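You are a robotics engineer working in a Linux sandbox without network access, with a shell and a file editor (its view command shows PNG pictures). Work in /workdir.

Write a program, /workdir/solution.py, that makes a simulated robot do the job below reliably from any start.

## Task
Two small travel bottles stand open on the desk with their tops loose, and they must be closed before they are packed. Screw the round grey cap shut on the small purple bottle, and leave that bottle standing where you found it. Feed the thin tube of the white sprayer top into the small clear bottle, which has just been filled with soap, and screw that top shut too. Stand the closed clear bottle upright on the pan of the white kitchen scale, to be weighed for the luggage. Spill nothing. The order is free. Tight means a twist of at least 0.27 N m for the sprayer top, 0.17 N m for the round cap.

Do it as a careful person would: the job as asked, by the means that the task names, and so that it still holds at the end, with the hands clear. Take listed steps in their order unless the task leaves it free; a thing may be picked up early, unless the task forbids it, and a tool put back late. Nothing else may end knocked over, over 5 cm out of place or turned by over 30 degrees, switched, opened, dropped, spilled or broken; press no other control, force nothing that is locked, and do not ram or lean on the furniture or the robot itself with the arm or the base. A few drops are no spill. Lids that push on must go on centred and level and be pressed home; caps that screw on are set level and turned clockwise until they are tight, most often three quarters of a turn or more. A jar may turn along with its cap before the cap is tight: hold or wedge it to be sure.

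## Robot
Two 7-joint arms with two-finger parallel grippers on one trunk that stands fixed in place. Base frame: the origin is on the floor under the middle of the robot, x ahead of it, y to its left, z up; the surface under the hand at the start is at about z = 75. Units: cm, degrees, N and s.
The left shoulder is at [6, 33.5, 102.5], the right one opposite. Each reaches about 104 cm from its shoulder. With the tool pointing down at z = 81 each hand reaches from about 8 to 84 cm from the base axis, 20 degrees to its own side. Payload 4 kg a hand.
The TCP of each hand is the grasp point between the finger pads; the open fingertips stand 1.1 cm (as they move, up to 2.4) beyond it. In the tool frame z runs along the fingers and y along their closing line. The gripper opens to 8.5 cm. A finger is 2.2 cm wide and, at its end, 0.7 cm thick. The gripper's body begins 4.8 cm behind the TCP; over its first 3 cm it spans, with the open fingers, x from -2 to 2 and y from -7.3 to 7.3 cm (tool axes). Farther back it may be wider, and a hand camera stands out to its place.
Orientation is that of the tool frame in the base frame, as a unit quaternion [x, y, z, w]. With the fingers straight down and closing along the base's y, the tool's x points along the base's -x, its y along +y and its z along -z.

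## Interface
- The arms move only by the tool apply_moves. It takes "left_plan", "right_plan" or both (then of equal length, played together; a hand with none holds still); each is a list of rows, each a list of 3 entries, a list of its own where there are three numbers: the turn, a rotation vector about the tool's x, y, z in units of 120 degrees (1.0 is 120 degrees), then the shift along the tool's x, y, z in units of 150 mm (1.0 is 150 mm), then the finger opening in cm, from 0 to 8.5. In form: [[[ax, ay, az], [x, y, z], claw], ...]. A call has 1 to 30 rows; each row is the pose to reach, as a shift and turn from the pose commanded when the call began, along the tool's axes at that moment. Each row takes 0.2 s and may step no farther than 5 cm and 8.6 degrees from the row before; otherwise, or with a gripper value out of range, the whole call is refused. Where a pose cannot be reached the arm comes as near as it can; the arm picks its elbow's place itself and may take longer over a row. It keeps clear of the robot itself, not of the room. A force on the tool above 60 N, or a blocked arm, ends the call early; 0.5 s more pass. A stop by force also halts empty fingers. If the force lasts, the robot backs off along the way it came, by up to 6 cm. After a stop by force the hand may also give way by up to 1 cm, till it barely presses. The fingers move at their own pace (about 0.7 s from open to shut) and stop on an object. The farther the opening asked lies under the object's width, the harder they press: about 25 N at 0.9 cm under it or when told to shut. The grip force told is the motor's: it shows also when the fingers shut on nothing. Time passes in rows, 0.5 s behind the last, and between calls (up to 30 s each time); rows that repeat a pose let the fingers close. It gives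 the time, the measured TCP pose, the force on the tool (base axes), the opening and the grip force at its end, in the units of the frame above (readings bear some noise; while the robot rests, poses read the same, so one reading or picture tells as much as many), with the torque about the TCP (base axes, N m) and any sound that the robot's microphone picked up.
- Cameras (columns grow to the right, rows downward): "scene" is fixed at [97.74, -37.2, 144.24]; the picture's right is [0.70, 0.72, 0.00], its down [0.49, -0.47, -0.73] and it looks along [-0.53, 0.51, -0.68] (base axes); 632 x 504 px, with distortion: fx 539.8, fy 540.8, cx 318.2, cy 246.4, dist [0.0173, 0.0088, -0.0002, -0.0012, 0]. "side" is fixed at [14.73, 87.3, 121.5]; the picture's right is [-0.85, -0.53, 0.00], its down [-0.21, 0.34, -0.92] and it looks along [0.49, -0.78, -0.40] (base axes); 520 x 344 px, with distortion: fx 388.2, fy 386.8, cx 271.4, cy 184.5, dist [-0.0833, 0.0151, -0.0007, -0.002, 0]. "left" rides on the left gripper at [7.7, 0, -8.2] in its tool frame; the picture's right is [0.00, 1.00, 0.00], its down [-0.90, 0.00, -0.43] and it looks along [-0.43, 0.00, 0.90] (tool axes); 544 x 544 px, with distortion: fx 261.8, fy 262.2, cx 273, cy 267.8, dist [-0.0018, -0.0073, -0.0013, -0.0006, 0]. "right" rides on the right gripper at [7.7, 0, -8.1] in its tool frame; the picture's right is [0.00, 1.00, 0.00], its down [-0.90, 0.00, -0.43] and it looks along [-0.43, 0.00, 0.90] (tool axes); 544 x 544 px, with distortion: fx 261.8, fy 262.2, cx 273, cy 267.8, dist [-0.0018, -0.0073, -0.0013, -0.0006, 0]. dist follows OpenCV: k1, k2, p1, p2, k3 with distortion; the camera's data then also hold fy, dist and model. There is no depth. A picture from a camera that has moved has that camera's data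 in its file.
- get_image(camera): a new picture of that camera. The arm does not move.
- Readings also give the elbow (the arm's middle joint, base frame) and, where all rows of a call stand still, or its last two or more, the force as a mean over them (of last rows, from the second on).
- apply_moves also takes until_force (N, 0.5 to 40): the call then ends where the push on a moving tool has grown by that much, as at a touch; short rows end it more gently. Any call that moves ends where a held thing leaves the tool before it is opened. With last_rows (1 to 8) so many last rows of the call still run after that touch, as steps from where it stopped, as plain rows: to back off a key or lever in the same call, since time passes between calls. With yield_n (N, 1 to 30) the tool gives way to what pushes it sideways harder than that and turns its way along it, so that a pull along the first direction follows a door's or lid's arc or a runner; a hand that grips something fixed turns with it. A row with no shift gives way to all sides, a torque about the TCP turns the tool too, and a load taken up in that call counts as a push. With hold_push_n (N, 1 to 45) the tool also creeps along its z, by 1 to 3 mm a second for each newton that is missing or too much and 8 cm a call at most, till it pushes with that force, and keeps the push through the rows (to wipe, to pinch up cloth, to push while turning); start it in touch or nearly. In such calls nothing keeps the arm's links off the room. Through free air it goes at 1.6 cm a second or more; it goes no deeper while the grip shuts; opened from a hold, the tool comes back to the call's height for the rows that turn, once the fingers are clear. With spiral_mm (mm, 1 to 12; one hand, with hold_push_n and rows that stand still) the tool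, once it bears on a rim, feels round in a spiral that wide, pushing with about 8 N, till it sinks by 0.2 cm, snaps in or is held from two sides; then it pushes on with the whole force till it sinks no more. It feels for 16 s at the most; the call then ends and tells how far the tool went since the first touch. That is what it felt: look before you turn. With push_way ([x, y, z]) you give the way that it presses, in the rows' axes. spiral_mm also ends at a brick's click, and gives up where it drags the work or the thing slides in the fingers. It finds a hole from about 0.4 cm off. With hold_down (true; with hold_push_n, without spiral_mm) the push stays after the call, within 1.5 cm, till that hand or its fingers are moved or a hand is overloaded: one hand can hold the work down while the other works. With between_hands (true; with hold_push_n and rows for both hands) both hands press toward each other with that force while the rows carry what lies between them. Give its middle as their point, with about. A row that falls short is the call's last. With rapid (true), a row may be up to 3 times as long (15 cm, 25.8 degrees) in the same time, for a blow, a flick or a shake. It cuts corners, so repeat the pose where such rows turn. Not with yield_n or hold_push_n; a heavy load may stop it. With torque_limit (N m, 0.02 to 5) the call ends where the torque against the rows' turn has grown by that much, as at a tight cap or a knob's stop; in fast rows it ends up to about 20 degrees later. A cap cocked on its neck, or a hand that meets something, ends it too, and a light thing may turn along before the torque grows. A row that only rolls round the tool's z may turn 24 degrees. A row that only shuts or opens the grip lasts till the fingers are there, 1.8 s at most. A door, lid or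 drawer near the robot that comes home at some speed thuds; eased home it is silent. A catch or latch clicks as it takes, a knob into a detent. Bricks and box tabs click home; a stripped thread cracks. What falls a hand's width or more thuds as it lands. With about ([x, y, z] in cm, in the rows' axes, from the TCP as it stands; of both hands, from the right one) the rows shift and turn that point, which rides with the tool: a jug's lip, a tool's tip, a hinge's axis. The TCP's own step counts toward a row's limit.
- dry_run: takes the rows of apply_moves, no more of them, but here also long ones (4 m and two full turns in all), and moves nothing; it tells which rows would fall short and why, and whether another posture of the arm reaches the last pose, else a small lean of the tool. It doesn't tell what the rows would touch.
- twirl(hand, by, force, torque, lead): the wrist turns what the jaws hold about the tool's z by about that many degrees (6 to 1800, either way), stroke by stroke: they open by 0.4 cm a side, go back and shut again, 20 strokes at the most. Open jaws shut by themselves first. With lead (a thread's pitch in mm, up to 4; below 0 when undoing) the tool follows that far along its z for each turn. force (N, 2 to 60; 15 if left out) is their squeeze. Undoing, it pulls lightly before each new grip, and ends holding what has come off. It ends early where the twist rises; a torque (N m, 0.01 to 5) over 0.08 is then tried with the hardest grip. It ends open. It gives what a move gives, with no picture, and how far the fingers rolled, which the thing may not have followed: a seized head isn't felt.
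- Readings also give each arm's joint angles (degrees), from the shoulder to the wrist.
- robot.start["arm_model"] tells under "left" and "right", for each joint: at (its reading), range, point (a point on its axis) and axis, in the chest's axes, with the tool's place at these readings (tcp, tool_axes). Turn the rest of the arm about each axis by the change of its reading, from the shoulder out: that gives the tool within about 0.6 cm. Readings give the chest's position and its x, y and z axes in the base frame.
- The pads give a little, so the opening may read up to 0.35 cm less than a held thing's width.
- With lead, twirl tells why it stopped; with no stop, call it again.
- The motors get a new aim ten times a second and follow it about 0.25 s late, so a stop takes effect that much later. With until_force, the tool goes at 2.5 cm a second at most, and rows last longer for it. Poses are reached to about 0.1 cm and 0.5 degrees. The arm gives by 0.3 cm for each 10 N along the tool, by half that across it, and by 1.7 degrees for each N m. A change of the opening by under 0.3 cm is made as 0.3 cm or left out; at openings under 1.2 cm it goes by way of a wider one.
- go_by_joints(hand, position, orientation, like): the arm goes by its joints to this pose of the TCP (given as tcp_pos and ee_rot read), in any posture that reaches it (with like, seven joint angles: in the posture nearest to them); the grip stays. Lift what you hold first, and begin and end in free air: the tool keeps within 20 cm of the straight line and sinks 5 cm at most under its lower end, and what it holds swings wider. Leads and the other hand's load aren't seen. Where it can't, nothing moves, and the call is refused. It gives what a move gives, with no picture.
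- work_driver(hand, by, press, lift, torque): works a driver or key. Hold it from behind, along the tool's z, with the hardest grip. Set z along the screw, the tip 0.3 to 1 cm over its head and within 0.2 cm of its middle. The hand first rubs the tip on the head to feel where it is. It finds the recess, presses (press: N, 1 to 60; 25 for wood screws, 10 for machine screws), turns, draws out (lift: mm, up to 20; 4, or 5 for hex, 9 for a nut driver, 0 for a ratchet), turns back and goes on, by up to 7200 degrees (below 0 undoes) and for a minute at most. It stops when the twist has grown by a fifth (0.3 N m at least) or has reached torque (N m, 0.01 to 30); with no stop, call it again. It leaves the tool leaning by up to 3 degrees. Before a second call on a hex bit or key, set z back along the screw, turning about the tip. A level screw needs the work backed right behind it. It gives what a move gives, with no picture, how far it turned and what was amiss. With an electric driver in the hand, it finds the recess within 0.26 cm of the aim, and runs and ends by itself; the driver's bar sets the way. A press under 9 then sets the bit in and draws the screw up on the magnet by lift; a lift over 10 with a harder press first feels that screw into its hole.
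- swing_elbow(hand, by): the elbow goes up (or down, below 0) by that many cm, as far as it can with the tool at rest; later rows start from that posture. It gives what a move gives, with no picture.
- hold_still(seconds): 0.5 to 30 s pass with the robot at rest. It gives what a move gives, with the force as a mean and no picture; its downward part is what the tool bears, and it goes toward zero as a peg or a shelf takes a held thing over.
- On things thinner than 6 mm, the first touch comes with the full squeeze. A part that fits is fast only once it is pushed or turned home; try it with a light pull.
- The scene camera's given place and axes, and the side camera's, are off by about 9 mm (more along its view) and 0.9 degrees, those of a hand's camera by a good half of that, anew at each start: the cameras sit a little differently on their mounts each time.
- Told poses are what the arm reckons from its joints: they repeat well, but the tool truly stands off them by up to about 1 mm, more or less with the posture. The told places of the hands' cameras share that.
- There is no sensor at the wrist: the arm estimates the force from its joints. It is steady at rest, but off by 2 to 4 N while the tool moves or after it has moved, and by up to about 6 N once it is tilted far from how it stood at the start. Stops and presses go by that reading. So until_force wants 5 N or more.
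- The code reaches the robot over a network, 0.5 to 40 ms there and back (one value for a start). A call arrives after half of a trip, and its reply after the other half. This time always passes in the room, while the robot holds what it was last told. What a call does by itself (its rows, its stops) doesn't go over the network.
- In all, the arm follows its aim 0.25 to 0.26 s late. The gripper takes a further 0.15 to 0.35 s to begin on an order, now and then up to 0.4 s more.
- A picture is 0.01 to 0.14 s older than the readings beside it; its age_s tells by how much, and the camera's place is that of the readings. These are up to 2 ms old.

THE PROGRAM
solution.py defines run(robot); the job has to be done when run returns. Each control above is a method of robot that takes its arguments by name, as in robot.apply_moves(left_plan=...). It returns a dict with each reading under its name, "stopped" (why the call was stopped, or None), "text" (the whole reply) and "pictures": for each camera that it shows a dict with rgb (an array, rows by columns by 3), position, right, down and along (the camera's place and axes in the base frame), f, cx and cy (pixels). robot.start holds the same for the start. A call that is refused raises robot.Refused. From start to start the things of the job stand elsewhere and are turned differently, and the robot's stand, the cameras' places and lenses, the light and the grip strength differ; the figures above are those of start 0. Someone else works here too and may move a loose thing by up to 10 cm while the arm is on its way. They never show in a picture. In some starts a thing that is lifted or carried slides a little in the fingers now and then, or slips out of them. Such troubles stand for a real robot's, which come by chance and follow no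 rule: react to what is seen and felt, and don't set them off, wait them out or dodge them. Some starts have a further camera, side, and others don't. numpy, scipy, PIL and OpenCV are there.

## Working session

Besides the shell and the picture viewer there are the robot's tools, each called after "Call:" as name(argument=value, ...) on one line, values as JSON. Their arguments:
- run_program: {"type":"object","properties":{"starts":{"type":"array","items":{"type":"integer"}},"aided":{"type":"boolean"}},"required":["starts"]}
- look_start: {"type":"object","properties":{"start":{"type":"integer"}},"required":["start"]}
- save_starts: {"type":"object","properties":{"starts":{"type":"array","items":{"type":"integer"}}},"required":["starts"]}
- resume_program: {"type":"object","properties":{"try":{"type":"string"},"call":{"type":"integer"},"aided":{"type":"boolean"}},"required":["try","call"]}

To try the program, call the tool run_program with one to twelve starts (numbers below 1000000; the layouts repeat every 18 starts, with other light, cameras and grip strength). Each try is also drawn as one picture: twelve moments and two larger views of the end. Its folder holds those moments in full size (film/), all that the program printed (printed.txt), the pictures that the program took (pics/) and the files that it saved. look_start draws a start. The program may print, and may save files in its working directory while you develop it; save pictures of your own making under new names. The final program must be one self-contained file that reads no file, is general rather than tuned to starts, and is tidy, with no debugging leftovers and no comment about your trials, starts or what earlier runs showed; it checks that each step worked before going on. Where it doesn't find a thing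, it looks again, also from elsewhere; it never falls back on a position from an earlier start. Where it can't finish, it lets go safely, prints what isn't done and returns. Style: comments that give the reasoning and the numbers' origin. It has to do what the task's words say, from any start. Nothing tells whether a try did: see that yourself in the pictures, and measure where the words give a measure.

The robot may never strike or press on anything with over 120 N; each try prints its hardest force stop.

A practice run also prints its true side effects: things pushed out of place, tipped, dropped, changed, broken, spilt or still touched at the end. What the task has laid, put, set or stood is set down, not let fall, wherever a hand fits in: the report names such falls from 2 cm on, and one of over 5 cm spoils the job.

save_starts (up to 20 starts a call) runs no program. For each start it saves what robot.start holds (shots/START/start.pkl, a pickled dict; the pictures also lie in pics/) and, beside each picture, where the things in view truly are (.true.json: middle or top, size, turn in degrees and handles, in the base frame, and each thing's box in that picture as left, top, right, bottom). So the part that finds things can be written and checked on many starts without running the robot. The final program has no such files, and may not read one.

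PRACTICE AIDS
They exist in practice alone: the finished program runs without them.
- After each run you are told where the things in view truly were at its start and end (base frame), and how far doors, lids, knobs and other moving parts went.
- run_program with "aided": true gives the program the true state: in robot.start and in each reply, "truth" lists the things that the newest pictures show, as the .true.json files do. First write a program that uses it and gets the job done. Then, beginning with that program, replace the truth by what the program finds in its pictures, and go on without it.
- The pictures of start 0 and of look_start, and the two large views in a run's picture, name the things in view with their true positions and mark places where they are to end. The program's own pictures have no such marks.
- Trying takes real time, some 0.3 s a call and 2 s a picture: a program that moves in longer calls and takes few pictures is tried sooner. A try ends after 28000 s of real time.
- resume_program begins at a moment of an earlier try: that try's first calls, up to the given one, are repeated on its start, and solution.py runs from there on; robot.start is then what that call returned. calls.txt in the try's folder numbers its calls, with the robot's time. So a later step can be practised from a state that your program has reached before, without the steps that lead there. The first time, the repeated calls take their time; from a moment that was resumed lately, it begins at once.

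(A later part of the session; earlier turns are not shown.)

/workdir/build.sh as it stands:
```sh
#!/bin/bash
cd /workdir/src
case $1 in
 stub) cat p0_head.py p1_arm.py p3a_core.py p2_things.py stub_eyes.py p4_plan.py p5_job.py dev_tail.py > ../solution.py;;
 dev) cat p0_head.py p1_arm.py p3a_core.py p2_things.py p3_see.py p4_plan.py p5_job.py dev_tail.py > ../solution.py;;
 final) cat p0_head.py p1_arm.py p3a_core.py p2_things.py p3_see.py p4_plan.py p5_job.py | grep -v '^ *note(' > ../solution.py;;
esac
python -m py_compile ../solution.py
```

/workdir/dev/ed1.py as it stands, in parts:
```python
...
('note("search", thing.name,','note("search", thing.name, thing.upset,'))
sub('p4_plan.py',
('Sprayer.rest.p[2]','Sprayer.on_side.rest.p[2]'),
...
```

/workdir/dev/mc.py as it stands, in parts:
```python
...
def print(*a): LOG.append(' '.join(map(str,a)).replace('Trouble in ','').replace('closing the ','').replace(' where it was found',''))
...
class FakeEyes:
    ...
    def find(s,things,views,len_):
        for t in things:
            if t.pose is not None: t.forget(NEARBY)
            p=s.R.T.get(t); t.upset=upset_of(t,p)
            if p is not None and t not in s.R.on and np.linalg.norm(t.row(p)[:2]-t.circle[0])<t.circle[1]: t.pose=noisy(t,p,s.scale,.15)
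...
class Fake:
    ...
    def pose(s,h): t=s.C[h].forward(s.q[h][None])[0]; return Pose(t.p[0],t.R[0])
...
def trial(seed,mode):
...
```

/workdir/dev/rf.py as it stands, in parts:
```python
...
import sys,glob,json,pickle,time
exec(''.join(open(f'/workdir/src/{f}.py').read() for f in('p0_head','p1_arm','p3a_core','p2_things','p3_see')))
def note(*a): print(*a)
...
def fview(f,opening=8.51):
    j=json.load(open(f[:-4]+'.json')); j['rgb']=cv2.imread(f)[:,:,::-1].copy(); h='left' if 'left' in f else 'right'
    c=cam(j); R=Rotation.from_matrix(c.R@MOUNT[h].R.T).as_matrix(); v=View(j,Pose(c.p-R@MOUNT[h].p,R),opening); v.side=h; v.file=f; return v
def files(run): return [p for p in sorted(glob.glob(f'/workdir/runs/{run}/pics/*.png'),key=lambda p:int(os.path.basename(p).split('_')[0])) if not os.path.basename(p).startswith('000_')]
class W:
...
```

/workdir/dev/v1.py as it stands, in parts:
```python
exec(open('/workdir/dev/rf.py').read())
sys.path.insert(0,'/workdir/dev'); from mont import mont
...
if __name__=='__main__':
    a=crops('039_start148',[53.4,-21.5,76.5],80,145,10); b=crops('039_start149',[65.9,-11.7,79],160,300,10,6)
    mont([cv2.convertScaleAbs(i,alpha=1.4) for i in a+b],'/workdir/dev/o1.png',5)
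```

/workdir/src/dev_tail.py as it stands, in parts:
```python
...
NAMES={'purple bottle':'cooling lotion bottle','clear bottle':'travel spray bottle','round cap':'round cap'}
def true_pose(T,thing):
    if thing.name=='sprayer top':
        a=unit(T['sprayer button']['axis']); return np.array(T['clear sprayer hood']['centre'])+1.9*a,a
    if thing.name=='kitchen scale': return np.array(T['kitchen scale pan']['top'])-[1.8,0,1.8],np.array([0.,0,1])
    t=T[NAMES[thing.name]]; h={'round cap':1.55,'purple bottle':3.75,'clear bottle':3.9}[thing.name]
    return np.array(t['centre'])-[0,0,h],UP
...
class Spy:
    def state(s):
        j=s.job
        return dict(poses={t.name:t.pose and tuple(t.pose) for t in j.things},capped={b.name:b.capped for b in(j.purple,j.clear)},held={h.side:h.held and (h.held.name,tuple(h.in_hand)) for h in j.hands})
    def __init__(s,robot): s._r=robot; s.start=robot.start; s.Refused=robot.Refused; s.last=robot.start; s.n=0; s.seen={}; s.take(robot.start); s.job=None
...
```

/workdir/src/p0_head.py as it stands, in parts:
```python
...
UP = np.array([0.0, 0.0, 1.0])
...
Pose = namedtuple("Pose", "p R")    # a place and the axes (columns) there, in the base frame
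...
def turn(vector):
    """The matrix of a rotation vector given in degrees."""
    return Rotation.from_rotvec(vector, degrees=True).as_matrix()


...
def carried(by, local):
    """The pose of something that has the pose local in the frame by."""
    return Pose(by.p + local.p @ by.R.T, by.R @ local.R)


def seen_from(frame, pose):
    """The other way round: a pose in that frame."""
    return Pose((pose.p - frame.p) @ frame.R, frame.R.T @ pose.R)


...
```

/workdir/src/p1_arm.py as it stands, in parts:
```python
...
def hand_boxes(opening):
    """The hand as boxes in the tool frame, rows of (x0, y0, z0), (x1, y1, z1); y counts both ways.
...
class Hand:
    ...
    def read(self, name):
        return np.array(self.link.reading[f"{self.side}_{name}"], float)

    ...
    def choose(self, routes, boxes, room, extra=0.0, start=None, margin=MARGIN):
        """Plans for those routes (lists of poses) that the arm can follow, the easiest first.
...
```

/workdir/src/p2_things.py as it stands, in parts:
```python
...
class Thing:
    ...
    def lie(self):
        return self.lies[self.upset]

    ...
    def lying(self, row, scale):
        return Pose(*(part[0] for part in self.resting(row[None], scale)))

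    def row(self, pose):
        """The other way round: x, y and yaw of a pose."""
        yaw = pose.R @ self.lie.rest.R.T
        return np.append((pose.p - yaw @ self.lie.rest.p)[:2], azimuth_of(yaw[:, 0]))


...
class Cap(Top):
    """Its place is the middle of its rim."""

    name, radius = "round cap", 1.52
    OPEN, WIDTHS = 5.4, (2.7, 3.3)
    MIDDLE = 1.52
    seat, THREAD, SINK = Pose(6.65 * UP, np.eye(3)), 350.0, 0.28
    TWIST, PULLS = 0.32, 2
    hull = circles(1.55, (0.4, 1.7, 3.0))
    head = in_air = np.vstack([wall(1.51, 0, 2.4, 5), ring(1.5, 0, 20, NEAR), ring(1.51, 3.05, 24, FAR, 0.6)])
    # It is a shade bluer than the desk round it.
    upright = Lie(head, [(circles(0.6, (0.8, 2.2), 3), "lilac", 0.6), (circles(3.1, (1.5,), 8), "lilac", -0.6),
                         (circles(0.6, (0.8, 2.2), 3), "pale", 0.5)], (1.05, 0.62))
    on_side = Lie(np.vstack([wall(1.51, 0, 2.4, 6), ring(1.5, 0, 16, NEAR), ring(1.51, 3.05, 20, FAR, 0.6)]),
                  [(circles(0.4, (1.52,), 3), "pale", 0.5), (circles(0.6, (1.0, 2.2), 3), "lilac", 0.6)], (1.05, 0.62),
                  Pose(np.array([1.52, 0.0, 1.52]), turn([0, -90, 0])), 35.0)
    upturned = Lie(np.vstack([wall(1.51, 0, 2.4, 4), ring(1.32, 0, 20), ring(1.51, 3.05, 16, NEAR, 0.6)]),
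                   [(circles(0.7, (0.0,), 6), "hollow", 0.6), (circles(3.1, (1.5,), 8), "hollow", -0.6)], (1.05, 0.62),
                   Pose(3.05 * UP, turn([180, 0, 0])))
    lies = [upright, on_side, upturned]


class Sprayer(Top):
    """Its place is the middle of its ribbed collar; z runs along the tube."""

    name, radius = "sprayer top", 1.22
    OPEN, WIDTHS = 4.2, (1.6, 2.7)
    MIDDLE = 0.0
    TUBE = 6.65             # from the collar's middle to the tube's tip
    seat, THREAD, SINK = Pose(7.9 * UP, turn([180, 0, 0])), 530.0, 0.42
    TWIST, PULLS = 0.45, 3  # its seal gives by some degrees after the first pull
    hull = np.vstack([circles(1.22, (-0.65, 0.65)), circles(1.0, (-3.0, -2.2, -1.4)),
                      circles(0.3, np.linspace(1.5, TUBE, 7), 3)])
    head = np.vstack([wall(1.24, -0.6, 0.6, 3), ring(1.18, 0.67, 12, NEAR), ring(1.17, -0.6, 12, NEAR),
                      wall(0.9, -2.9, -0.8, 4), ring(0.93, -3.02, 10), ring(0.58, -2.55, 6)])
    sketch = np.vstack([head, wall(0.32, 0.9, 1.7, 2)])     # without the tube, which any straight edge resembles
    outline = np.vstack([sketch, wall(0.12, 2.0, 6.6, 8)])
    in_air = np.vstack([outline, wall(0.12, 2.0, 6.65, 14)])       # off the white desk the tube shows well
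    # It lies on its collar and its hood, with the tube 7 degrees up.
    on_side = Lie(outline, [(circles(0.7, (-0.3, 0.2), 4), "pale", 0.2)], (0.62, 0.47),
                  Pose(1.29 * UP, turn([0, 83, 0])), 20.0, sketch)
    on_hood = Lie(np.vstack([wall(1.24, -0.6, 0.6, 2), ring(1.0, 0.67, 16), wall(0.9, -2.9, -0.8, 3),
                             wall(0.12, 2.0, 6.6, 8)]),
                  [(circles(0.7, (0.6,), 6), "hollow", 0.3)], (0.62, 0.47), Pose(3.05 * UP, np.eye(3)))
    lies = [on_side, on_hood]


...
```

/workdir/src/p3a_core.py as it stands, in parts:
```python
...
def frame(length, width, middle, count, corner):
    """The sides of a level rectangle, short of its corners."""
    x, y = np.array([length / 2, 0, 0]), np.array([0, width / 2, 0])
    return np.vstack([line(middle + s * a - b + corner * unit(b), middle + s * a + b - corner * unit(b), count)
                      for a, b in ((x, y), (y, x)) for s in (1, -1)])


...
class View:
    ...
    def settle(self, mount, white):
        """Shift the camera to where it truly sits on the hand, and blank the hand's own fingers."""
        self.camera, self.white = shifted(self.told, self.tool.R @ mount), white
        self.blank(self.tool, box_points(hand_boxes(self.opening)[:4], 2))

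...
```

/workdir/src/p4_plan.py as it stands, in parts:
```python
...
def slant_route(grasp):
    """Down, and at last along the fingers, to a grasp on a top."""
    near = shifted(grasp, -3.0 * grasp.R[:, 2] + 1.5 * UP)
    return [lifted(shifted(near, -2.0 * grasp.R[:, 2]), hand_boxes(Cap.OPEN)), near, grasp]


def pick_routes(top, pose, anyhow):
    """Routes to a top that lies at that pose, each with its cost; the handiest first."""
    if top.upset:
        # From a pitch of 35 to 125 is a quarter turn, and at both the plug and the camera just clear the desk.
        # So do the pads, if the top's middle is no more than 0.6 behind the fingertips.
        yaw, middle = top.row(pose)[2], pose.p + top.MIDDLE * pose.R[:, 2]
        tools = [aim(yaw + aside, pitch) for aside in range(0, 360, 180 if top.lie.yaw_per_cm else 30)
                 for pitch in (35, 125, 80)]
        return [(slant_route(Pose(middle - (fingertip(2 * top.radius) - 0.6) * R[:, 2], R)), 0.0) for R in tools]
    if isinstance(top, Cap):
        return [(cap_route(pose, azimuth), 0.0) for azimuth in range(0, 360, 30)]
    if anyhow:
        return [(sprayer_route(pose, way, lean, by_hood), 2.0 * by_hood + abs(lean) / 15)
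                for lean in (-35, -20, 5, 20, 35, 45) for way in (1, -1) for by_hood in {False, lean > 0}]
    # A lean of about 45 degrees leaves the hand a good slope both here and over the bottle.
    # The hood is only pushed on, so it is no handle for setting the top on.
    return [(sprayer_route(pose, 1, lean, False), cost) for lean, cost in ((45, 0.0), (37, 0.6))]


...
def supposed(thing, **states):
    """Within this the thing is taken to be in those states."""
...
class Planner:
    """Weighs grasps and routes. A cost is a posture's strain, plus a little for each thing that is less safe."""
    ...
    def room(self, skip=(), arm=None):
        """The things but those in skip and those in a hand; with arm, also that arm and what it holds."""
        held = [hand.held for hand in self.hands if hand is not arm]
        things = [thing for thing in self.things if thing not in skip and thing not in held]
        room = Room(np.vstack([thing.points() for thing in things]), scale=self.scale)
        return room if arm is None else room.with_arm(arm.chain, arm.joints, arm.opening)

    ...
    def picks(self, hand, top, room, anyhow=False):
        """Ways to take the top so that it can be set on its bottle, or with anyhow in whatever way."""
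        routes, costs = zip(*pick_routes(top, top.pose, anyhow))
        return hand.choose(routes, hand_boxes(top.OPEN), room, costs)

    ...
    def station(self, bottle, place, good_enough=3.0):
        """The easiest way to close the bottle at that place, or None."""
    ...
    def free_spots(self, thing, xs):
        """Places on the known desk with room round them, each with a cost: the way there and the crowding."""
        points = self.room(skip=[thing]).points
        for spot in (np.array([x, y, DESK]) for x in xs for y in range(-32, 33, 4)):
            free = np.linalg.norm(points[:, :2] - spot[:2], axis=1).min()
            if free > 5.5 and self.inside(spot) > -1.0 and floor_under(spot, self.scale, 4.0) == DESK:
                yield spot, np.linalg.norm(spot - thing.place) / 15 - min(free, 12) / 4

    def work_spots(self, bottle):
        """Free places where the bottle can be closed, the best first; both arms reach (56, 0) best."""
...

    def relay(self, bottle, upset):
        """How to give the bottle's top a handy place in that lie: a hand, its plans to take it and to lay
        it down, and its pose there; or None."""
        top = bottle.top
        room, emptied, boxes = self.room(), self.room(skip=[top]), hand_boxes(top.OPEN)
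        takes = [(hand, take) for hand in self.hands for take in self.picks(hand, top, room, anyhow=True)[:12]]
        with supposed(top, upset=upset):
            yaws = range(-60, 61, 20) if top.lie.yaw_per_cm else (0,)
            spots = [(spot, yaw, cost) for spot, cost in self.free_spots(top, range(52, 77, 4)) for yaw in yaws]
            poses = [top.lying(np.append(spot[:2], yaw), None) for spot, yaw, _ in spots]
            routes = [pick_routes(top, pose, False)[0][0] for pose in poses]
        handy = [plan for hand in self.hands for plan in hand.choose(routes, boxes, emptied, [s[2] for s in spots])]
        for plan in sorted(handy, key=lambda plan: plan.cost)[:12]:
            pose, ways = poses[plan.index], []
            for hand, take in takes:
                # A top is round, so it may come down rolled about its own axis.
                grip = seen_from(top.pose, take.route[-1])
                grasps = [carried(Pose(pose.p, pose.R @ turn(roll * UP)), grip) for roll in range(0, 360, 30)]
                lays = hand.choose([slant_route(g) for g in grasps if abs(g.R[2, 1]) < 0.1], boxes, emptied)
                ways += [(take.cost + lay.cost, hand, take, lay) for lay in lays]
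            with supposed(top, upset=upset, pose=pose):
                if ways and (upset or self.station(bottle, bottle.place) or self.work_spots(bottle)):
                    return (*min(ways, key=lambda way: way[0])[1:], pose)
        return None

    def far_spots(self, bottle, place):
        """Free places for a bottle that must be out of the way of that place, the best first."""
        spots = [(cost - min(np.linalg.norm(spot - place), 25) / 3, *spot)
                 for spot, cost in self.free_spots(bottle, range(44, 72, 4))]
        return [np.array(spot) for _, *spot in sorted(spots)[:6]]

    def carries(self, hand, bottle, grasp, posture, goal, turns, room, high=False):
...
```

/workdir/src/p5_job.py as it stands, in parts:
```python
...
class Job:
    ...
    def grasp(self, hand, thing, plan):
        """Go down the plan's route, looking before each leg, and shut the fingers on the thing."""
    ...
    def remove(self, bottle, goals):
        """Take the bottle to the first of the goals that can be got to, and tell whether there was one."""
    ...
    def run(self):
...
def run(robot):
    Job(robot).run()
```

```bash
cd /workdir; cat > dev/t5.py <<'E'
import sys; sys.argv=sys.argv[:1]+sys.argv[1:]
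src=open('/workdir/dev/mc.py').read().split("if __name__")[0]; exec(src)
_r=Planner.relay
def relay(s,bottle,upset):
    top=bottle.top; t0=time.time()
    tk=[(h.side[0],p.index,round(p.cost,1)) for h in s.hands for p in s.picks(h,top,s.room(),anyhow=True)]
    w=_r(s,bottle,upset)
    builtins.print('relay',top.name,top.upset,'->',upset,top.row(top.pose).round(),tk[:20],w and (w[0].side,w[1].index,round(w[1].cost,1),round(w[2].cost,1),w[3].p.round(),w[3].R[:,2].round(1)),'%.0fs'%(time.time()-t0))
    return w
Planner.relay=relay
for k in sys.argv[2:]: builtins.print(trial(int(k),sys.argv[1])[1][:400])
E
python dev/t5.py upset 5 0 1 2
```

```text
relay sprayer top 1 -> 0 [69. -6.  0.] [('l', 27, np.float64(1.7)), ('l', 19, np.float64(1.7)), ('l', 22, np.float64(1.7)), ('l', 30, np.float64(1.8)), ('l', 3, np.float64(1.9)), ('l', 10, np.float64(1.9)), ('l', 0, np.float64(2.0)), ('l', 13, np.float64(2.1)), ('r', 28, np.float64(1.5)), ('r', 25, np.float64(1.6)), ('r', 3, np.float64(1.8)), ('r', 6, np.float64(1.9)), ('r', 9, np.float64(2.0)), ('r', 0, np.float64(2.0)), ('r', 13, np.float64(2.1)), ('r', 19, np.float64(2.2)), ('r', 22, np.float64(2.4)), ('r', 30, np.float64(2.8))] None 5s
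relay sprayer top 1 -> 1 [69. -6.  0.] [('l', 27, np.float64(1.7)), ('l', 19, np.float64(1.7)), ('l', 22, np.float64(1.7)), ('l', 30, np.float64(1.8)), ('l', 3, np.float64(1.9)), ('l', 10, np.float64(1.9)), ('l', 0, np.float64(2.0)), ('l', 13, np.float64(2.1)), ('r', 28, np.float64(1.5)), ('r', 25, np.float64(1.6)), ('r', 3, np.float64(1.8)), ('r', 6, np.float64(1.9)), ('r', 9, np.float64(2.0)), ('r', 0, np.float64(2.0)), ('r', 13, np.float64(2.1)), ('r', 19, np.float64(2.2)), ('r', 22, np.float64(2.4)), ('r', 30, np.float64(2.8))] ('right', 28, np.float64(1.5), np.float64(0.2), array([72., -8., 78.]), array([0., 0., 1.])) 2s
relay sprayer top 1 -> 0 [72. -8.  0.] [('l', 27, np.float64(1.6)), ('l', 19, np.float64(1.8)), ('l', 0, np.float64(1.8)), ('l', 30, np.float64(1.8)), ('l', 3, np.float64(1.9)), ('l', 10, np.float64(2.0)), ('l', 33, np.float64(2.0)), ('l', 13, np.float64(2.1)), ('l', 22, np.float64(2.2)), ('l', 16, np.float64(2.6)), ('r', 25, np.float64(1.3)), ('r', 28, np.float64(1.5)), ('r', 3, np.float64(1.8)), ('r', 0, np.float64(2.0)), ('r', 6, np.float64(2.0)), ('r', 19, np.float64(2.0)), ('r', 9, np.float64(2.1)), ('r', 33, np.float64(2.2)), ('r', 22, np.float64(2.3)), ('r', 16, np.float64(2.3))] None 5s
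relay sprayer top 1 -> 1 [72. -8.  0.] [('l', 27, np.float64(1.6)), ('l', 19, np.float64(1.8)), ('l', 0, np.float64(1.8)), ('l', 30, np.float64(1.8)), ('l', 3, np.float64(1.9)), ('l', 10, np.float64(2.0)), ('l', 33, np.float64(2.0)), ('l', 13, np.float64(2.1)), ('l', 22, np.float64(2.2)), ('l', 16, np.float64(2.6)), ('r', 25, np.float64(1.3)), ('r', 28, np.float64(1.5)), ('r', 3, np.float64(1.8)), ('r', 0, np.float64(2.0)), ('r', 6, np.float64(2.0)), ('r', 19, np.float64(2.0)), ('r', 9, np.float64(2.1)), ('r', 33, np.float64(2.2)), ('r', 22, np.float64(2.3)), ('r', 16, np.float64(2.3))] ('right', 25, np.float64(1.3), np.float64(0.0), array([72., -8., 78.]), array([0., 0., 1.])) 1s
relay sprayer top 1 -> 0 [72. -8.  0.] [('l', 27, np.float64(1.6)), ('l', 19, np.float64(1.8)), ('l', 0, np.float64(1.8)), ('l', 30, np.float64(1.8)), ('l', 3, np.float64(1.9)), ('l', 10, np.float64(2.0)), ('l', 13, np.float64(2.1)), ('l', 22, np.float64(2.2)), ('r', 25, np.float64(1.3)), ('r', 28, np.float64(1.5)), ('r', 3, np.float64(1.8)), ('r', 0, np.float64(2.0)), ('r', 6, np.float64(2.0)), ('r', 19, np.float64(2.0)), ('r', 9, np.float64(2.1)), ('r', 22, np.float64(2.3)), ('r', 13, np.float64(2.8)), ('r', 30, np.float64(3.5))] None 4s
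relay sprayer top 1 -> 1 [72. -8.  0.] [('l', 27, np.float64(1.6)), ('l', 19, np.float64(1.8)), ('l', 0, np.float64(1.8)), ('l', 30, np.float64(1.8)), ('l', 3, np.float64(1.9)), ('l', 10, np.float64(2.0)), ('l', 13, np.float64(2.1)), ('l', 22, np.float64(2.2)), ('r', 25, np.float64(1.3)), ('r', 28, np.float64(1.5)), ('r', 3, np.float64(1.8)), ('r', 0, np.float64(2.0)), ('r', 6, np.float64(2.0)), ('r', 19, np.float64(2.0)), ('r', 9, np.float64(2.1)), ('r', 22, np.float64(2.3)), ('r', 13, np.float64(2.8)), ('r', 30, np.float64(3.5))] ('right', 25, np.float64(1.3), np.float64(0.0), array([72., -8., 78.]), array([0., 0., 1.])) 1s
relay sprayer top 1 -> 0 [72. -8.  0.] [('l', 27, np.float64(1.6)), ('l', 19, np.float64(1.8)), ('l', 0, np.float64(1.8)), ('l', 30, np.float64(1.8)), ('l', 3, np.float64(1.9)), ('l', 10, np.float64(2.0)), ('l', 13, np.float64(2.1)), ('l', 22, np.float64(2.2)), ('r', 25, np.float64(1.3)), ('r', 28, np.float64(1.5)), ('r', 3, np.float64(1.8)), ('r', 0, np.float64(2.0)), ('r', 6, np.float64(2.0)), ('r', 19, np.float64(2.0)), ('r', 9, np.float64(2.1)), ('r', 22, np.float64(2.3)), ('r', 13, np.float64(2.8)), ('r', 30, np.float64(3.5))] None 4s
relay sprayer top 1 -> 1 [72. -8.  0.] [('l', 27, np.float64(1.6)), ('l', 19, np.float64(1.8)), ('l', 0, np.float64(1.8)), ('l', 30, np.float64(1.8)), ('l', 3, np.float64(1.9)), ('l', 10, np.float64(2.0)), ('l', 13, np.float64(2.1)), ('l', 22, np.float64(2.2)), ('r', 25, np.float64(1.3)), ('r', 28, np.float64(1.5)), ('r', 3, np.float64(1.8)), ('r', 0, np.float64(2.0)), ('r', 6, np.float64(2.0)), ('r', 19, np.float64(2.0)), ('r', 9, np.float64(2.1)), ('r', 22, np.float64(2.3)), ('r', 13, np.float64(2.8)), ('r', 30, np.float64(3.5))] ('right', 25, np.float64(1.3), np.float64(0.0), array([72., -8., 78.]), array([0.,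 0., 1.])) 1s
relay sprayer top 1 -> 0 [72. -8.  0.] [('l', 27, np.float64(1.6)), ('l', 19, np.float64(1.8)), ('l', 0, np.float64(1.8)), ('l', 30, np.float64(1.8)), ('l', 3, np.float64(1.9)), ('l', 10, np.float64(2.0)), ('l', 13, np.float64(2.1)), ('l', 22, np.float64(2.2)), ('r', 25, np.float64(1.3)), ('r', 28, np.float64(1.5)), ('r', 3, np.float64(1.8)), ('r', 0, np.float64(2.0)), ('r', 6, np.float64(2.0)), ('r', 19, np.float64(2.0)), ('r', 9, np.float64(2.1)), ('r', 22, np.float64(2.3)), ('r', 13, np.float64(2.7)), ('r', 30, np.float64(3.4))] None 4s
relay sprayer top 1 -> 1 [72. -8.  0.] [('l', 27, np.float64(1.6)), ('l', 19, np.float64(1.8)), ('l', 0, np.float64(1.8)), ('l', 30, np.float64(1.8)), ('l', 3, np.float64(1.9)), ('l', 10, np.float64(2.0)), ('l', 13, np.float64(2.1)), ('l', 22, np.float64(2.2)), ('r', 25, np.float64(1.3)), ('r', 28, np.float64(1.5)), ('r', 3, np.float64(1.8)), ('r', 0, np.float64(2.0)), ('r', 6, np.float64(2.0)), ('r', 19, np.float64(2.0)), ('r', 9, np.float64(2.1)), ('r', 22, np.float64(2.3)), ('r', 13, np.float64(2.7)), ('r', 30, np.float64(3.4))] ('right', 25, np.float64(1.3), np.float64(0.0), array([72., -8., 78.]), array([0., 0., 1.])) 1s
relay sprayer top 1 -> 0 [72. -8.  0.] [('l', 27, np.float64(1.6)), ('l', 0, np.float64(1.8)), ('l', 19, np.float64(1.8)), ('l', 30, np.float64(1.8)), ('l', 3, np.float64(1.9)), ('l', 33, np.float64(2.0)), ('l', 10, np.float64(2.0)), ('l', 13, np.float64(2.1)), ('l', 22, np.float64(2.3)), ('l', 16, np.float64(2.5)), ('r', 25, np.float64(1.3)), ('r', 28, np.float64(1.5)), ('r', 3, np.float64(1.8)), ('r', 0, np.float64(2.0)), ('r', 6, np.float64(2.0)), ('r', 19, np.float64(2.0)), ('r', 33, np.float64(2.1)), ('r', 9, np.float64(2.1)), ('r', 16, np.float64(2.2)), ('r', 22, np.float64(2.3))] None 4s
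relay sprayer top 1 -> 1 [72. -8.  0.] [('l', 27, np.float64(1.6)), ('l', 0, np.float64(1.8)), ('l', 19, np.float64(1.8)), ('l', 30, np.float64(1.8)), ('l', 3, np.float64(1.9)), ('l', 33, np.float64(2.0)), ('l', 10, np.float64(2.0)), ('l', 13, np.float64(2.1)), ('l', 22, np.float64(2.3)), ('l', 16, np.float64(2.5)), ('r', 25, np.float64(1.3)), ('r', 28, np.float64(1.5)), ('r', 3, np.float64(1.8)), ('r', 0, np.float64(2.0)), ('r', 6, np.float64(2.0)), ('r', 19, np.float64(2.0)), ('r', 33, np.float64(2.1)), ('r', 9, np.float64(2.1)), ('r', 16, np.float64(2.2)), ('r', 22, np.float64(2.3))] ('right', 25, np.float64(1.3), np.float64(0.0), array([72., -8., 78.]), array([0., 0., 1.])) 1s
relay sprayer top 1 -> 0 [72. -8.  0.] [('l', 27, np.float64(1.6)), ('l', 0, np.float64(1.8)), ('l', 19, np.float64(1.8)), ('l', 30, np.float64(1.8)), ('l', 3, np.float64(1.9)), ('l', 10, np.float64(2.0)), ('l', 22, np.float64(2.1)), ('l', 13, np.float64(2.1)), ('r', 28, np.float64(1.5)), ('r', 25, np.float64(1.6)), ('r', 3, np.float64(1.8)), ('r', 0, np.float64(1.8)), ('r', 6, np.float64(1.9)), ('r', 9, np.float64(2.0)), ('r', 19, np.float64(2.2)), ('r', 22, np.float64(2.5)), ('r', 13, np.float64(2.6)), ('r', 30, np.float64(3.5))] None 3s
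relay sprayer top 1 -> 1 [72. -8.  0.] [('l', 27, np.float64(1.6)), ('l', 0, np.float64(1.8)), ('l', 19, np.float64(1.8)), ('l', 30, np.float64(1.8)), ('l', 3, np.float64(1.9)), ('l', 10, np.float64(2.0)), ('l', 22, np.float64(2.1)), ('l', 13, np.float64(2.1)), ('r', 28, np.float64(1.5)), ('r', 25, np.float64(1.6)), ('r', 3, np.float64(1.8)), ('r', 0, np.float64(1.8)), ('r', 6, np.float64(1.9)), ('r', 9, np.float64(2.0)), ('r', 19, np.float64(2.2)), ('r', 22, np.float64(2.5)), ('r', 13, np.float64(2.6)), ('r', 30, np.float64(3.5))] ('right', 28, np.float64(1.5), np.float64(0.2), array([72., -8., 78.]), array([0., 0., 1.])) 1s
relay sprayer top 1 -> 0 [72. -8.  0.] [('l', 27, np.float64(1.6)), ('l', 19, np.float64(1.8)), ('l', 0, np.float64(1.8)), ('l', 30, np.float64(1.8)), ('l', 3, np.float64(1.9)), ('l', 33, np.float64(1.9)), ('l', 10, np.float64(2.0)), ('l', 13, np.float64(2.1)), ('l', 22, np.float64(2.2)), ('l', 16, np.float64(2.5)), ('r', 25, np.float64(1.3)), ('r', 28, np.float64(1.5)), ('r', 3, np.float64(1.8)), ('r', 0, np.float64(2.0)), ('r', 6, np.float64(2.0)), ('r', 19, np.float64(2.0)), ('r', 33, np.float64(2.1)), ('r', 9, np.float64(2.1)), ('r', 16, np.float64(2.2)), ('r', 22, np.float64(2.3))] None 4s
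relay sprayer top 1 -> 1 [72. -8.  0.] [('l', 27, np.float64(1.6)), ('l', 19, np.float64(1.8)), ('l', 0, np.float64(1.8)), ('l', 30, np.float64(1.8)), ('l', 3, np.float64(1.9)), ('l', 33, np.float64(1.9)), ('l', 10, np.float64(2.0)), ('l', 13, np.float64(2.1)), ('l', 22, np.float64(2.2)), ('l', 16, np.float64(2.5)), ('r', 25, np.float64(1.3)), ('r', 28, np.float64(1.5)), ('r', 3, np.float64(1.8)), ('r', 0, np.float64(2.0)), ('r', 6, np.float64(2.0)), ('r', 19, np.float64(2.0)), ('r', 33, np.float64(2.1)), ('r', 9, np.float64(2.1)), ('r', 16, np.float64(2.2)), ('r', 22, np.float64(2.3))] ('right', 25, np.float64(1.3), np.float64(0.0), array([72., -8., 78.]), array([0., 0., 1.])) 1s
relay sprayer top 1 -> 0 [72. -8.  0.] [('l', 27, np.float64(1.6)), ('l', 19, np.float64(1.8)), ('l', 0, np.float64(1.8)), ('l', 30, np.float64(1.8)), ('l', 33, np.float64(1.9)), ('l', 3, np.float64(1.9)), ('l', 10, np.float64(2.0)), ('l', 13, np.float64(2.1)), ('l', 22, np.float64(2.3)), ('l', 16, np.float64(2.4)), ('r', 25, np.float64(1.3)), ('r', 28, np.float64(1.5)), ('r', 3, np.float64(1.8)), ('r', 0, np.float64(2.0)), ('r', 6, np.float64(2.0)), ('r', 19, np.float64(2.0)), ('r', 33, np.float64(2.0)), ('r', 9, np.float64(2.1)), ('r', 16, np.float64(2.1)), ('r', 22, np.float64(2.3))] None 4s
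relay sprayer top 1 -> 1 [72. -8.  0.] [('l', 27, np.float64(1.6)), ('l', 19, np.float64(1.8)), ('l', 0, np.float64(1.8)), ('l', 30, np.float64(1.8)), ('l', 33, np.float64(1.9)), ('l', 3, np.float64(1.9)), ('l', 10, np.float64(2.0)), ('l', 13, np.float64(2.1)), ('l', 22, np.float64(2.3)), ('l', 16, np.float64(2.4)), ('r', 25, np.float64(1.3)), ('r', 28, np.float64(1.5)), ('r', 3, np.float64(1.8)), ('r', 0, np.float64(2.0)), ('r', 6, np.float64(2.0)), ('r', 19, np.float64(2.0)), ('r', 33, np.float64(2.0)), ('r', 9, np.float64(2.1)), ('r', 16, np.float64(2.1)), ('r', 22, np.float64(2.3))] ('right', 25, np.float64(1.3), np.float64(0.0), array([72., -8., 78.]), array([0., 0., 1.])) 1s
relay sprayer top 1 -> 0 [72. -8.  0.] [('l', 27, np.float64(1.6)), ('l', 33, np.float64(1.8)), ('l', 0, np.float64(1.8)), ('l', 19, np.float64(1.8)), ('l', 30, np.float64(1.8)), ('l', 3, np.float64(1.9)), ('l', 10, np.float64(2.0)), ('l', 13, np.float64(2.1)), ('l', 22, np.float64(2.3)), ('l', 16, np.float64(2.3)), ('r', 25, np.float64(1.3)), ('r', 28, np.float64(1.5)), ('r', 3, np.float64(1.8)), ('r', 33, np.float64(1.9)), ('r', 0, np.float64(2.0)), ('r', 6, np.float64(2.0)), ('r', 19, np.float64(2.0)), ('r', 16, np.float64(2.0)), ('r', 9, np.float64(2.1)), ('r', 22, np.float64(2.3))] None 4s
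relay sprayer top 1 -> 1 [72. -8.  0.] [('l', 27, np.float64(1.6)), ('l', 33, np.float64(1.8)), ('l', 0, np.float64(1.8)), ('l', 19, np.float64(1.8)), ('l', 30, np.float64(1.8)), ('l', 3, np.float64(1.9)), ('l', 10, np.float64(2.0)), ('l', 13, np.float64(2.1)), ('l', 22, np.float64(2.3)), ('l', 16, np.float64(2.3)), ('r', 25, np.float64(1.3)), ('r', 28, np.float64(1.5)), ('r', 3, np.float64(1.8)), ('r', 33, np.float64(1.9)), ('r', 0, np.float64(2.0)), ('r', 6, np.float64(2.0)), ('r', 19, np.float64(2.0)), ('r', 16, np.float64(2.0)), ('r', 9, np.float64(2.1)), ('r', 22, np.float64(2.3))] ('right', 25, np.float64(1.3), np.float64(0.0), array([72., -8., 78.]), array([0., 0., 1.])) 1s
relay sprayer top 1 -> 0 [72. -8.  0.] [('l', 27, np.float64(1.6)), ('l', 19, np.float64(1.8)), ('l', 0, np.float64(1.8)), ('l', 30, np.float64(1.8)), ('l', 3, np.float64(1.9)), ('l', 10, np.float64(2.0)), ('l', 33, np.float64(2.0)), ('l', 13, np.float64(2.1)), ('l', 22, np.float64(2.2)), ('l', 16, np.float64(2.6)), ('r', 25, np.float64(1.3)), ('r', 28, np.float64(1.5)), ('r', 3, np.float64(1.8)), ('r', 0, np.float64(2.0)), ('r', 6, np.float64(2.0)), ('r', 19, np.float64(2.0)), ('r', 9, np.float64(2.1)), ('r', 33, np.float64(2.2)), ('r', 22, np.float64(2.3)), ('r', 16, np.float64(2.3))] None 4s
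relay sprayer top 1 -> 1 [72. -8.  0.] [('l', 27, np.float64(1.6)), ('l', 19, np.float64(1.8)), ('l', 0, np.float64(1.8)), ('l', 30, np.float64(1.8)), ('l', 3, np.float64(1.9)), ('l', 10, np.float64(2.0)), ('l', 33, np.float64(2.0)), ('l', 13, np.float64(2.1)), ('l', 22, np.float64(2.2)), ('l', 16, np.float64(2.6)), ('r', 25, np.float64(1.3)), ('r', 28, np.float64(1.5)), ('r', 3, np.float64(1.8)), ('r', 0, np.float64(2.0)), ('r', 6, np.float64(2.0)), ('r', 19, np.float64(2.0)), ('r', 9, np.float64(2.1)), ('r', 33, np.float64(2.2)), ('r', 22, np.float64(2.3)), ('r', 16, np.float64(2.3))] ('right', 25, np.float64(1.3), np.float64(0.0), array([72., -8., 78.]), array([0., 0., 1.])) 1s
relay sprayer top 1 -> 0 [72. -8.  0.] [('l', 27, np.float64(1.6)), ('l', 0, np.float64(1.8)), ('l', 19, np.float64(1.8)), ('l', 30, np.float64(1.8)), ('l', 3, np.float64(1.9)), ('l', 10, np.float64(2.0)), ('l', 22, np.float64(2.1)), ('l', 13, np.float64(2.1)), ('r', 25, np.float64(1.3)), ('r', 28, np.float64(1.5)), ('r', 3, np.float64(1.8)), ('r', 6, np.float64(2.0)), ('r', 0, np.float64(2.0)), ('r', 19, np.float64(2.0)), ('r', 9, np.float64(2.1)), ('r', 22, np.float64(2.3)), ('r', 13, np.float64(2.9)), ('r', 30, np.float64(4.2))] None 4s
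relay sprayer top 1 -> 1 [72. -8.  0.] [('l', 27, np.float64(1.6)), ('l', 0, np.float64(1.8)), ('l', 19, np.float64(1.8)), ('l', 30, np.float64(1.8)), ('l', 3, np.float64(1.9)), ('l', 10, np.float64(2.0)), ('l', 22, np.float64(2.1)), ('l', 13, np.float64(2.1)), ('r', 25, np.float64(1.3)), ('r', 28, np.float64(1.5)), ('r', 3, np.float64(1.8)), ('r', 6, np.float64(2.0)), ('r', 0, np.float64(2.0)), ('r', 19, np.float64(2.0)), ('r', 9, np.float64(2.1)), ('r', 22, np.float64(2.3)), ('r', 13, np.float64(2.9)), ('r', 30, np.float64(4.2))] ('right', 25, np.float64(1.3), np.float64(0.0), array([72., -8., 78.]), array([0., 0., 1.])) 1s
5 FAIL n336 73s ki[54 24] pu[ 53 -26] cl[80 -4] sp[72  0] ro[57 -7] sprayer top->[ 69.  -6. 109.]  ['clear bottle: the right hand was stopped: the thing left the tool', 'clear bottle: no two hands get at the clear bottle and its top', 'clear bottle: no two hands get at the clear bottle and its top', 'standing the clear bottle on the scale: it is not closed', 'standing the clear bottle on the scale
relay round cap 1 -> 0 [ 55.  21. -57.] [('l', 0, np.float64(1.7)), ('l', 5, np.float64(2.2)), ('l', 1, np.float64(2.7)), ('r', 1, np.float64(1.9))] ('left', 0, np.float64(1.7), np.float64(1.2), array([56., 28., 75.]), array([0., 0., 1.])) 1s
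relay sprayer top 0 -> 0 [73. -5. 56.] [('r', 5, np.float64(4.4)), ('r', 7, np.float64(4.8)), ('r', 9, np.float64(5.2)), ('r', 11, np.float64(5.3)), ('r', 13, np.float64(6.1)), ('r', 15, np.float64(6.2)), ('r', 19, np.float64(6.8)), ('r', 17, np.float64(6.8))] ('right', 5, np.float64(4.4), np.float64(1.9), array([ 72., -16.,  76.]), array([ 0.9, -0.3,  0.1])) 6s
0 ok n225 20s ki[53  1] pu[46 18] cl[89 -1] sp[72 -6] ro[ 57 -12] round cap->[ 55.  21. -62.]  ['purple bottle: the right hand was stopped: the thing left the tool']
relay round cap 2 -> 1 [ 55. -17.   0.] [('l', 35, np.float64(1.3)), ('l', 22, np.float64(1.4)), ('l', 19, np.float64(1.4)), ('l', 2, np.float64(1.4)), ('l', 32, np.float64(1.5)), ('l', 30, np.float64(1.5)), ('l', 26, np.float64(1.6)), ('l', 33, np.float64(1.6)), ('l', 16, np.float64(1.6)), ('l', 0, np.float64(1.7)), ('l', 27, np.float64(1.8)), ('l', 3, np.float64(1.8)), ('l', 5, np.float64(1.8)), ('l', 13, np.float64(2.3)), ('r', 35, np.float64(1.1)), ('r', 2, np.float64(1.1)), ('r', 28, np.float64(1.2)), ('r', 25, np.float64(1.3)), ('r', 5, np.float64(1.3)), ('r', 32, np.float64(1.3))] ('right', 6, np.float64(1.7), np.float64(1.2), array([ 53., -25.,  77.]), array([-0.5,  0.9,  0. ])) 1s
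relay round cap 1 -> 0 [ 52. -24. -60.] [('l', 2, np.float64(1.4)), ('l', 0, np.float64(1.5)), ('l', 4, np.float64(2.0)), ('r', 1, np.float64(1.0)), ('r', 2, np.float64(1.2)), ('r', 4, np.float64(1.5)), ('r', 5, np.float64(1.8)), ('r', 0, np.float64(2.0)), ('r', 3, np.float64(2.4))] ('right', 0, np.float64(2.0), np.float64(0.9), array([ 52., -24.,  75.]), array([0., 0., 1.])) 0s
relay sprayer top 0 -> 0 [67. -6. 56.] [('r', 4, np.float64(2.1))] ('right', 4, np.float64(2.1), np.float64(1.7), array([ 52., -12.,  76.]), array([ 0.9, -0.3,  0.1])) 3s
1 ok n227 12s ki[49  4] pu[ 64 -15] cl[76  8] sp[68 -6] ro[ 52 -12] round cap->[ 55. -17.  79.]  ['purple bottle: the right arm was stopped: the thing left the tool']
relay sprayer top 1 -> 0 [ 67. -19.   0.] [('l', 27, np.float64(1.6)), ('l', 19, np.float64(1.8)), ('l', 30, np.float64(1.8)), ('l', 33, np.float64(1.8)), ('l', 0, np.float64(1.8)), ('l', 10, np.float64(2.0)), ('l', 16, np.float64(2.1)), ('l', 13, np.float64(2.2)), ('r', 28, np.float64(1.6)), ('r', 25, np.float64(1.6)), ('r', 30, np.float64(1.7)), ('r', 3, np.float64(1.9)), ('r', 6, np.float64(1.9)), ('r', 33, np.float64(1.9)), ('r', 13, np.float64(2.0)), ('r', 0, np.float64(2.0)), ('r', 9, np.float64(2.0)), ('r', 16, np.float64(2.1)), ('r', 19, np.float64(2.2)), ('r', 22, np.float64(2.6))] ('right', 30, np.float64(1.7), np.float64(4.0), array([ 68., -20.,  76.]), array([ 0.5, -0.9,  0.1])) 3s
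2 ok n196 11s ki[54 25] pu[48 -1] cl[ 86 -23] sp[ 72 -10] ro[ 57 -17] sprayer top->[ 67. -19.  78.]  ['clear bottle: the right hand was stopped: the thing left the tool']
```

```bash
cd /workdir; cat > dev/ed2.py <<'E'
import sys; sys.path.insert(0,'/workdir/dev'); from ed import *
cut('p4_plan.py','    def relay(self','    def far_spots','''    def relay(self, bottle, upset):
        """How to give the bottle's top a handy place in that lie: a hand, its plans to take it and to lay
        it down, and its pose there; or None."""
        top = bottle.top
        room, emptied, boxes = self.room(), self.room(skip=[top]), hand_boxes(top.OPEN)
        with supposed(top, upset=upset):
            yaws = range(-80, 81, 20) if top.lie.yaw_per_cm else (0,)
            spots = [(spot, yaw, cost) for spot, cost in self.free_spots(top, range(52, 77, 4)) for yaw in yaws]
            poses = [top.lying(np.append(spot[:2], yaw), None) for spot, yaw, _ in spots]
            routes = [pick_routes(top, pose, False)[0][0] for pose in poses]
        handy = [plan for hand in self.hands for plan in hand.choose(routes, boxes, emptied, [s[2] for s in spots])]
        handy, ways = sorted(handy, key=lambda plan: plan.cost)[:150], []
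        for hand in self.hands:
            takes = {}      # the easiest one for each slope of the top in the hand
            for take in self.picks(hand, top, room, anyhow=True):
                takes.setdefault(tuple((top.pose.R[:, 2] @ take.route[-1].R).round(1)), take)
            for take in list(takes.values())[:4]:
                lays = [(plan, route) for plan in handy
                        for route in lay_routes(seen_from(top.pose, take.route[-1]), poses[plan.index])]
                ways += [(take.cost + lay.cost, lays[lay.index][0].index, hand, take, lay) for lay in hand.choose(
                    [route for _, route in lays], boxes, emptied, [plan.cost for plan, _ in lays])]
        best = {}           # the easiest way to each pose
        for _, index, *way in sorted(ways, key=lambda way: way[0]):
            best.setdefault(index, (*way, poses[index]))
        for way in list(best.values())[:12]:
            with supposed(top, upset=upset, pose=way[-1]):
                if upset or self.station(bottle, bottle.place) or self.work_spots(bottle):
                    return way
        return None

''')
sub('p4_plan.py',('''def pick_routes(top''','''def lay_routes(grip, pose):
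    """Routes that bring a top to that pose, rolled in any way that leaves the closing line level.

    grip is the tool's pose in the top's frame.
    """
    grasps = [carried(Pose(pose.p, R), grip) for R in pose.R @ turn(np.outer(range(0, 360, 30), UP))]
    return [slant_route(grasp) for grasp in grasps if abs(grasp.R[2, 1]) < 0.1 and grasp.R[2, 2] < 0]


def pick_routes(top'''))
E
python dev/ed2.py; sed -i 's/tk\[:20\],/len(tk),/' dev/t5.py; python dev/t5.py upset 5 0 1 2 | sed 's/np.float64//g' | cut -c1-220 | head -20
```

```text
relay sprayer top 1 -> 0 [69. -6.  0.] 18 ('right', 3, (1.8), (0.4), array([68., -8., 76.]), array([ 0.2, -1. ,  0.1])) 4s
5 ok n191 15s ki[54 24] pu[ 53 -26] cl[80 -4] sp[72  0] ro[57 -7] sprayer top->[ 69.  -6. 109.]  ['clear bottle: the right hand was stopped: the thing left the tool']
relay round cap 1 -> 0 [ 55.  21. -57.] 4 ('left', 0, (1.7), (-1.1), array([56., 28., 75.]), array([0., 0., 1.])) 2s
relay sprayer top 0 -> 0 [73. -5. 56.] 8 ('right', 5, (4.4), (1.3), array([ 72., -16.,  76.]), array([ 0.9, -0.3,  0.1])) 7s
0 ok n225 23s ki[53  1] pu[46 18] cl[89 -1] sp[72 -6] ro[ 57 -12] round cap->[ 55.  21. -62.]  ['purple bottle: the right hand was stopped: the thing left the tool']
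relay round cap 2 -> 1 [ 55. -17.   0.] 36 ('right', 6, (1.7), (0.3), array([ 53., -21.,  77.]), array([-0.5,  0.9,  0. ])) 2s
relay round cap 1 -> 0 [ 52. -20. -60.] 9 ('left', 0, (1.5), (-1.3), array([ 52., -24.,  75.]), array([0., 0., 1.])) 2s
relay sprayer top 0 -> 0 [67. -6. 56.] 1 ('right', 4, (2.1), (1.8), array([ 52., -12.,  76.]), array([ 0.9, -0.3,  0.1])) 3s
1 ok n225 16s ki[49  4] pu[ 64 -15] cl[76  8] sp[68 -6] ro[ 52 -12] round cap->[ 55. -17.  79.]  ['purple bottle: the right arm was stopped: the thing left the tool']
relay sprayer top 1 -> 0 [ 67. -19.   0.] 22 ('right', 30, (1.7), (0.4), array([ 68., -20.,  76.]), array([ 0.2, -1. ,  0.1])) 4s
2 ok n193 13s ki[54 25] pu[48 -1] cl[ 86 -23] sp[ 72 -10] ro[ 57 -17] sprayer top->[ 67. -19.  78.]  ['clear bottle: the right hand was stopped: the thing left the tool']
```

```bash
cd /workdir; sed -i "s/for f in('p0_head','p1_arm','p3a_core','p2_things','p3_see')/for f in('p0_head','p1_arm','p3a_core','p2_things','p3_see','p4_plan')/" dev/rf.py; cat > dev/v2.py <<'E'
exec(open('/workdir/dev/rf.py').read())
def num(f): return int(os.path.basename(f).split('_')[0])
for run,lo,hi in(('039_start148',82,114),('039_start149',165,196),('039_start148',0,42),('039_start149',0,42)):
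    w=W(run); vs=[fview(f) for f in files(run) if lo<=num(f)<=hi][:12]
    for v in vs: v.settle(*w.eyes.cameras[v.side])
    w.cap.touched=w.sprayer.touched=True; t0=time.time()
    if run[-1]=='9' and lo: w.purple.capped=w.purple.tight=True; w.things.remove(w.cap)
    w.eyes.find(w.things,vs,1.0); print(run,w.cap.upset,w.sprayer.upset,round(time.time()-t0))
E
python dev/v2.py | grep -v "bottle\|scale"
```

```text
search sprayer top 0 [ 62.49 -10.67  55.64] [0.89 0.47 0.46] 
search sprayer top 1 [ 52.45 -21.38   0.  ] [0.44 0.4  0.4 ] 
search round cap 0 [ 52.57 -21.45   0.  ] [1.23 1.22 1.21] 
search round cap 1 [ 52.84 -21.47 168.89] [1.05 1.02 1.02] 
search round cap 2 [ 52.49 -21.39   0.  ] [1.31 1.31 1.3 ] 
039_start148 2 0 34
search sprayer top 0 [ 64.82  -4.05 173.73] [0.45 0.43 0.41] 
search sprayer top 1 [ 65.95 -11.73   0.  ] [1.11 1.1  0.41] 
039_start149 0 1 24
search sprayer top 0 [ 62.52 -10.62  55.73] [0.88 0.47 0.47] 
search sprayer top 1 [33.5   2.03  0.  ] [0.4  0.4  0.39] 
search round cap 0 [ 46.61 -16.95   0.  ] [1.31 1.3  1.3 ] 
search round cap 1 [ 47.14 -16.88 233.63] [1.11 1.05 1.03] 
search round cap 2 [ 38.79 -27.4    0.  ] [0.46 0.44 0.44] 
039_start148 0 0 31
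search sprayer top 0 [ 67.56 -10.6   56.06] [0.87 0.44 0.44] 
search sprayer top 1 [37.79  0.84  0.  ] [0.42 0.41 0.39] 
search round cap 0 [ 51.98 -16.99   0.  ] [1.46 1.46 1.46] 
search round cap 1 [ 52.08 -16.74 243.94] [1.18 1.18 1.15] 
search round cap 2 [ 44.09 -15.81   0.  ] [0.51 0.51 0.45] 
039_start149 0 0 34
```

```bash
cd /workdir; cat > dev/ed3.py <<'E'
import sys; sys.path.insert(0,'/workdir/dev'); from ed import *
sub('p2_things.py',('"hollow", -0.6)], (1.05, 0.62)','"hollow", -0.6)], (0.8, 0.55)'),('"hollow", 0.3)], (0.62, 0.47)','"hollow", 0.3)], (0.7, 0.5)'),
('"lilac", 0.6)], (1.05, 0.62),','"lilac", 0.6)], (1.05, 0.5),'))
sub('dev_tail.py',("    t=T[NAMES[thing.name]]; h=","    if thing.name=='round cap' and thing.upset: return np.array(T['round cap']['centre']),UP\n    t=T[NAMES[thing.name]]; h="),
("for t in j.things},capped","for t in j.things},upset={t.name:t.upset for t in j.things},capped"))
E
python dev/ed3.py; ./build.sh dev
```

```text
(no output)
```

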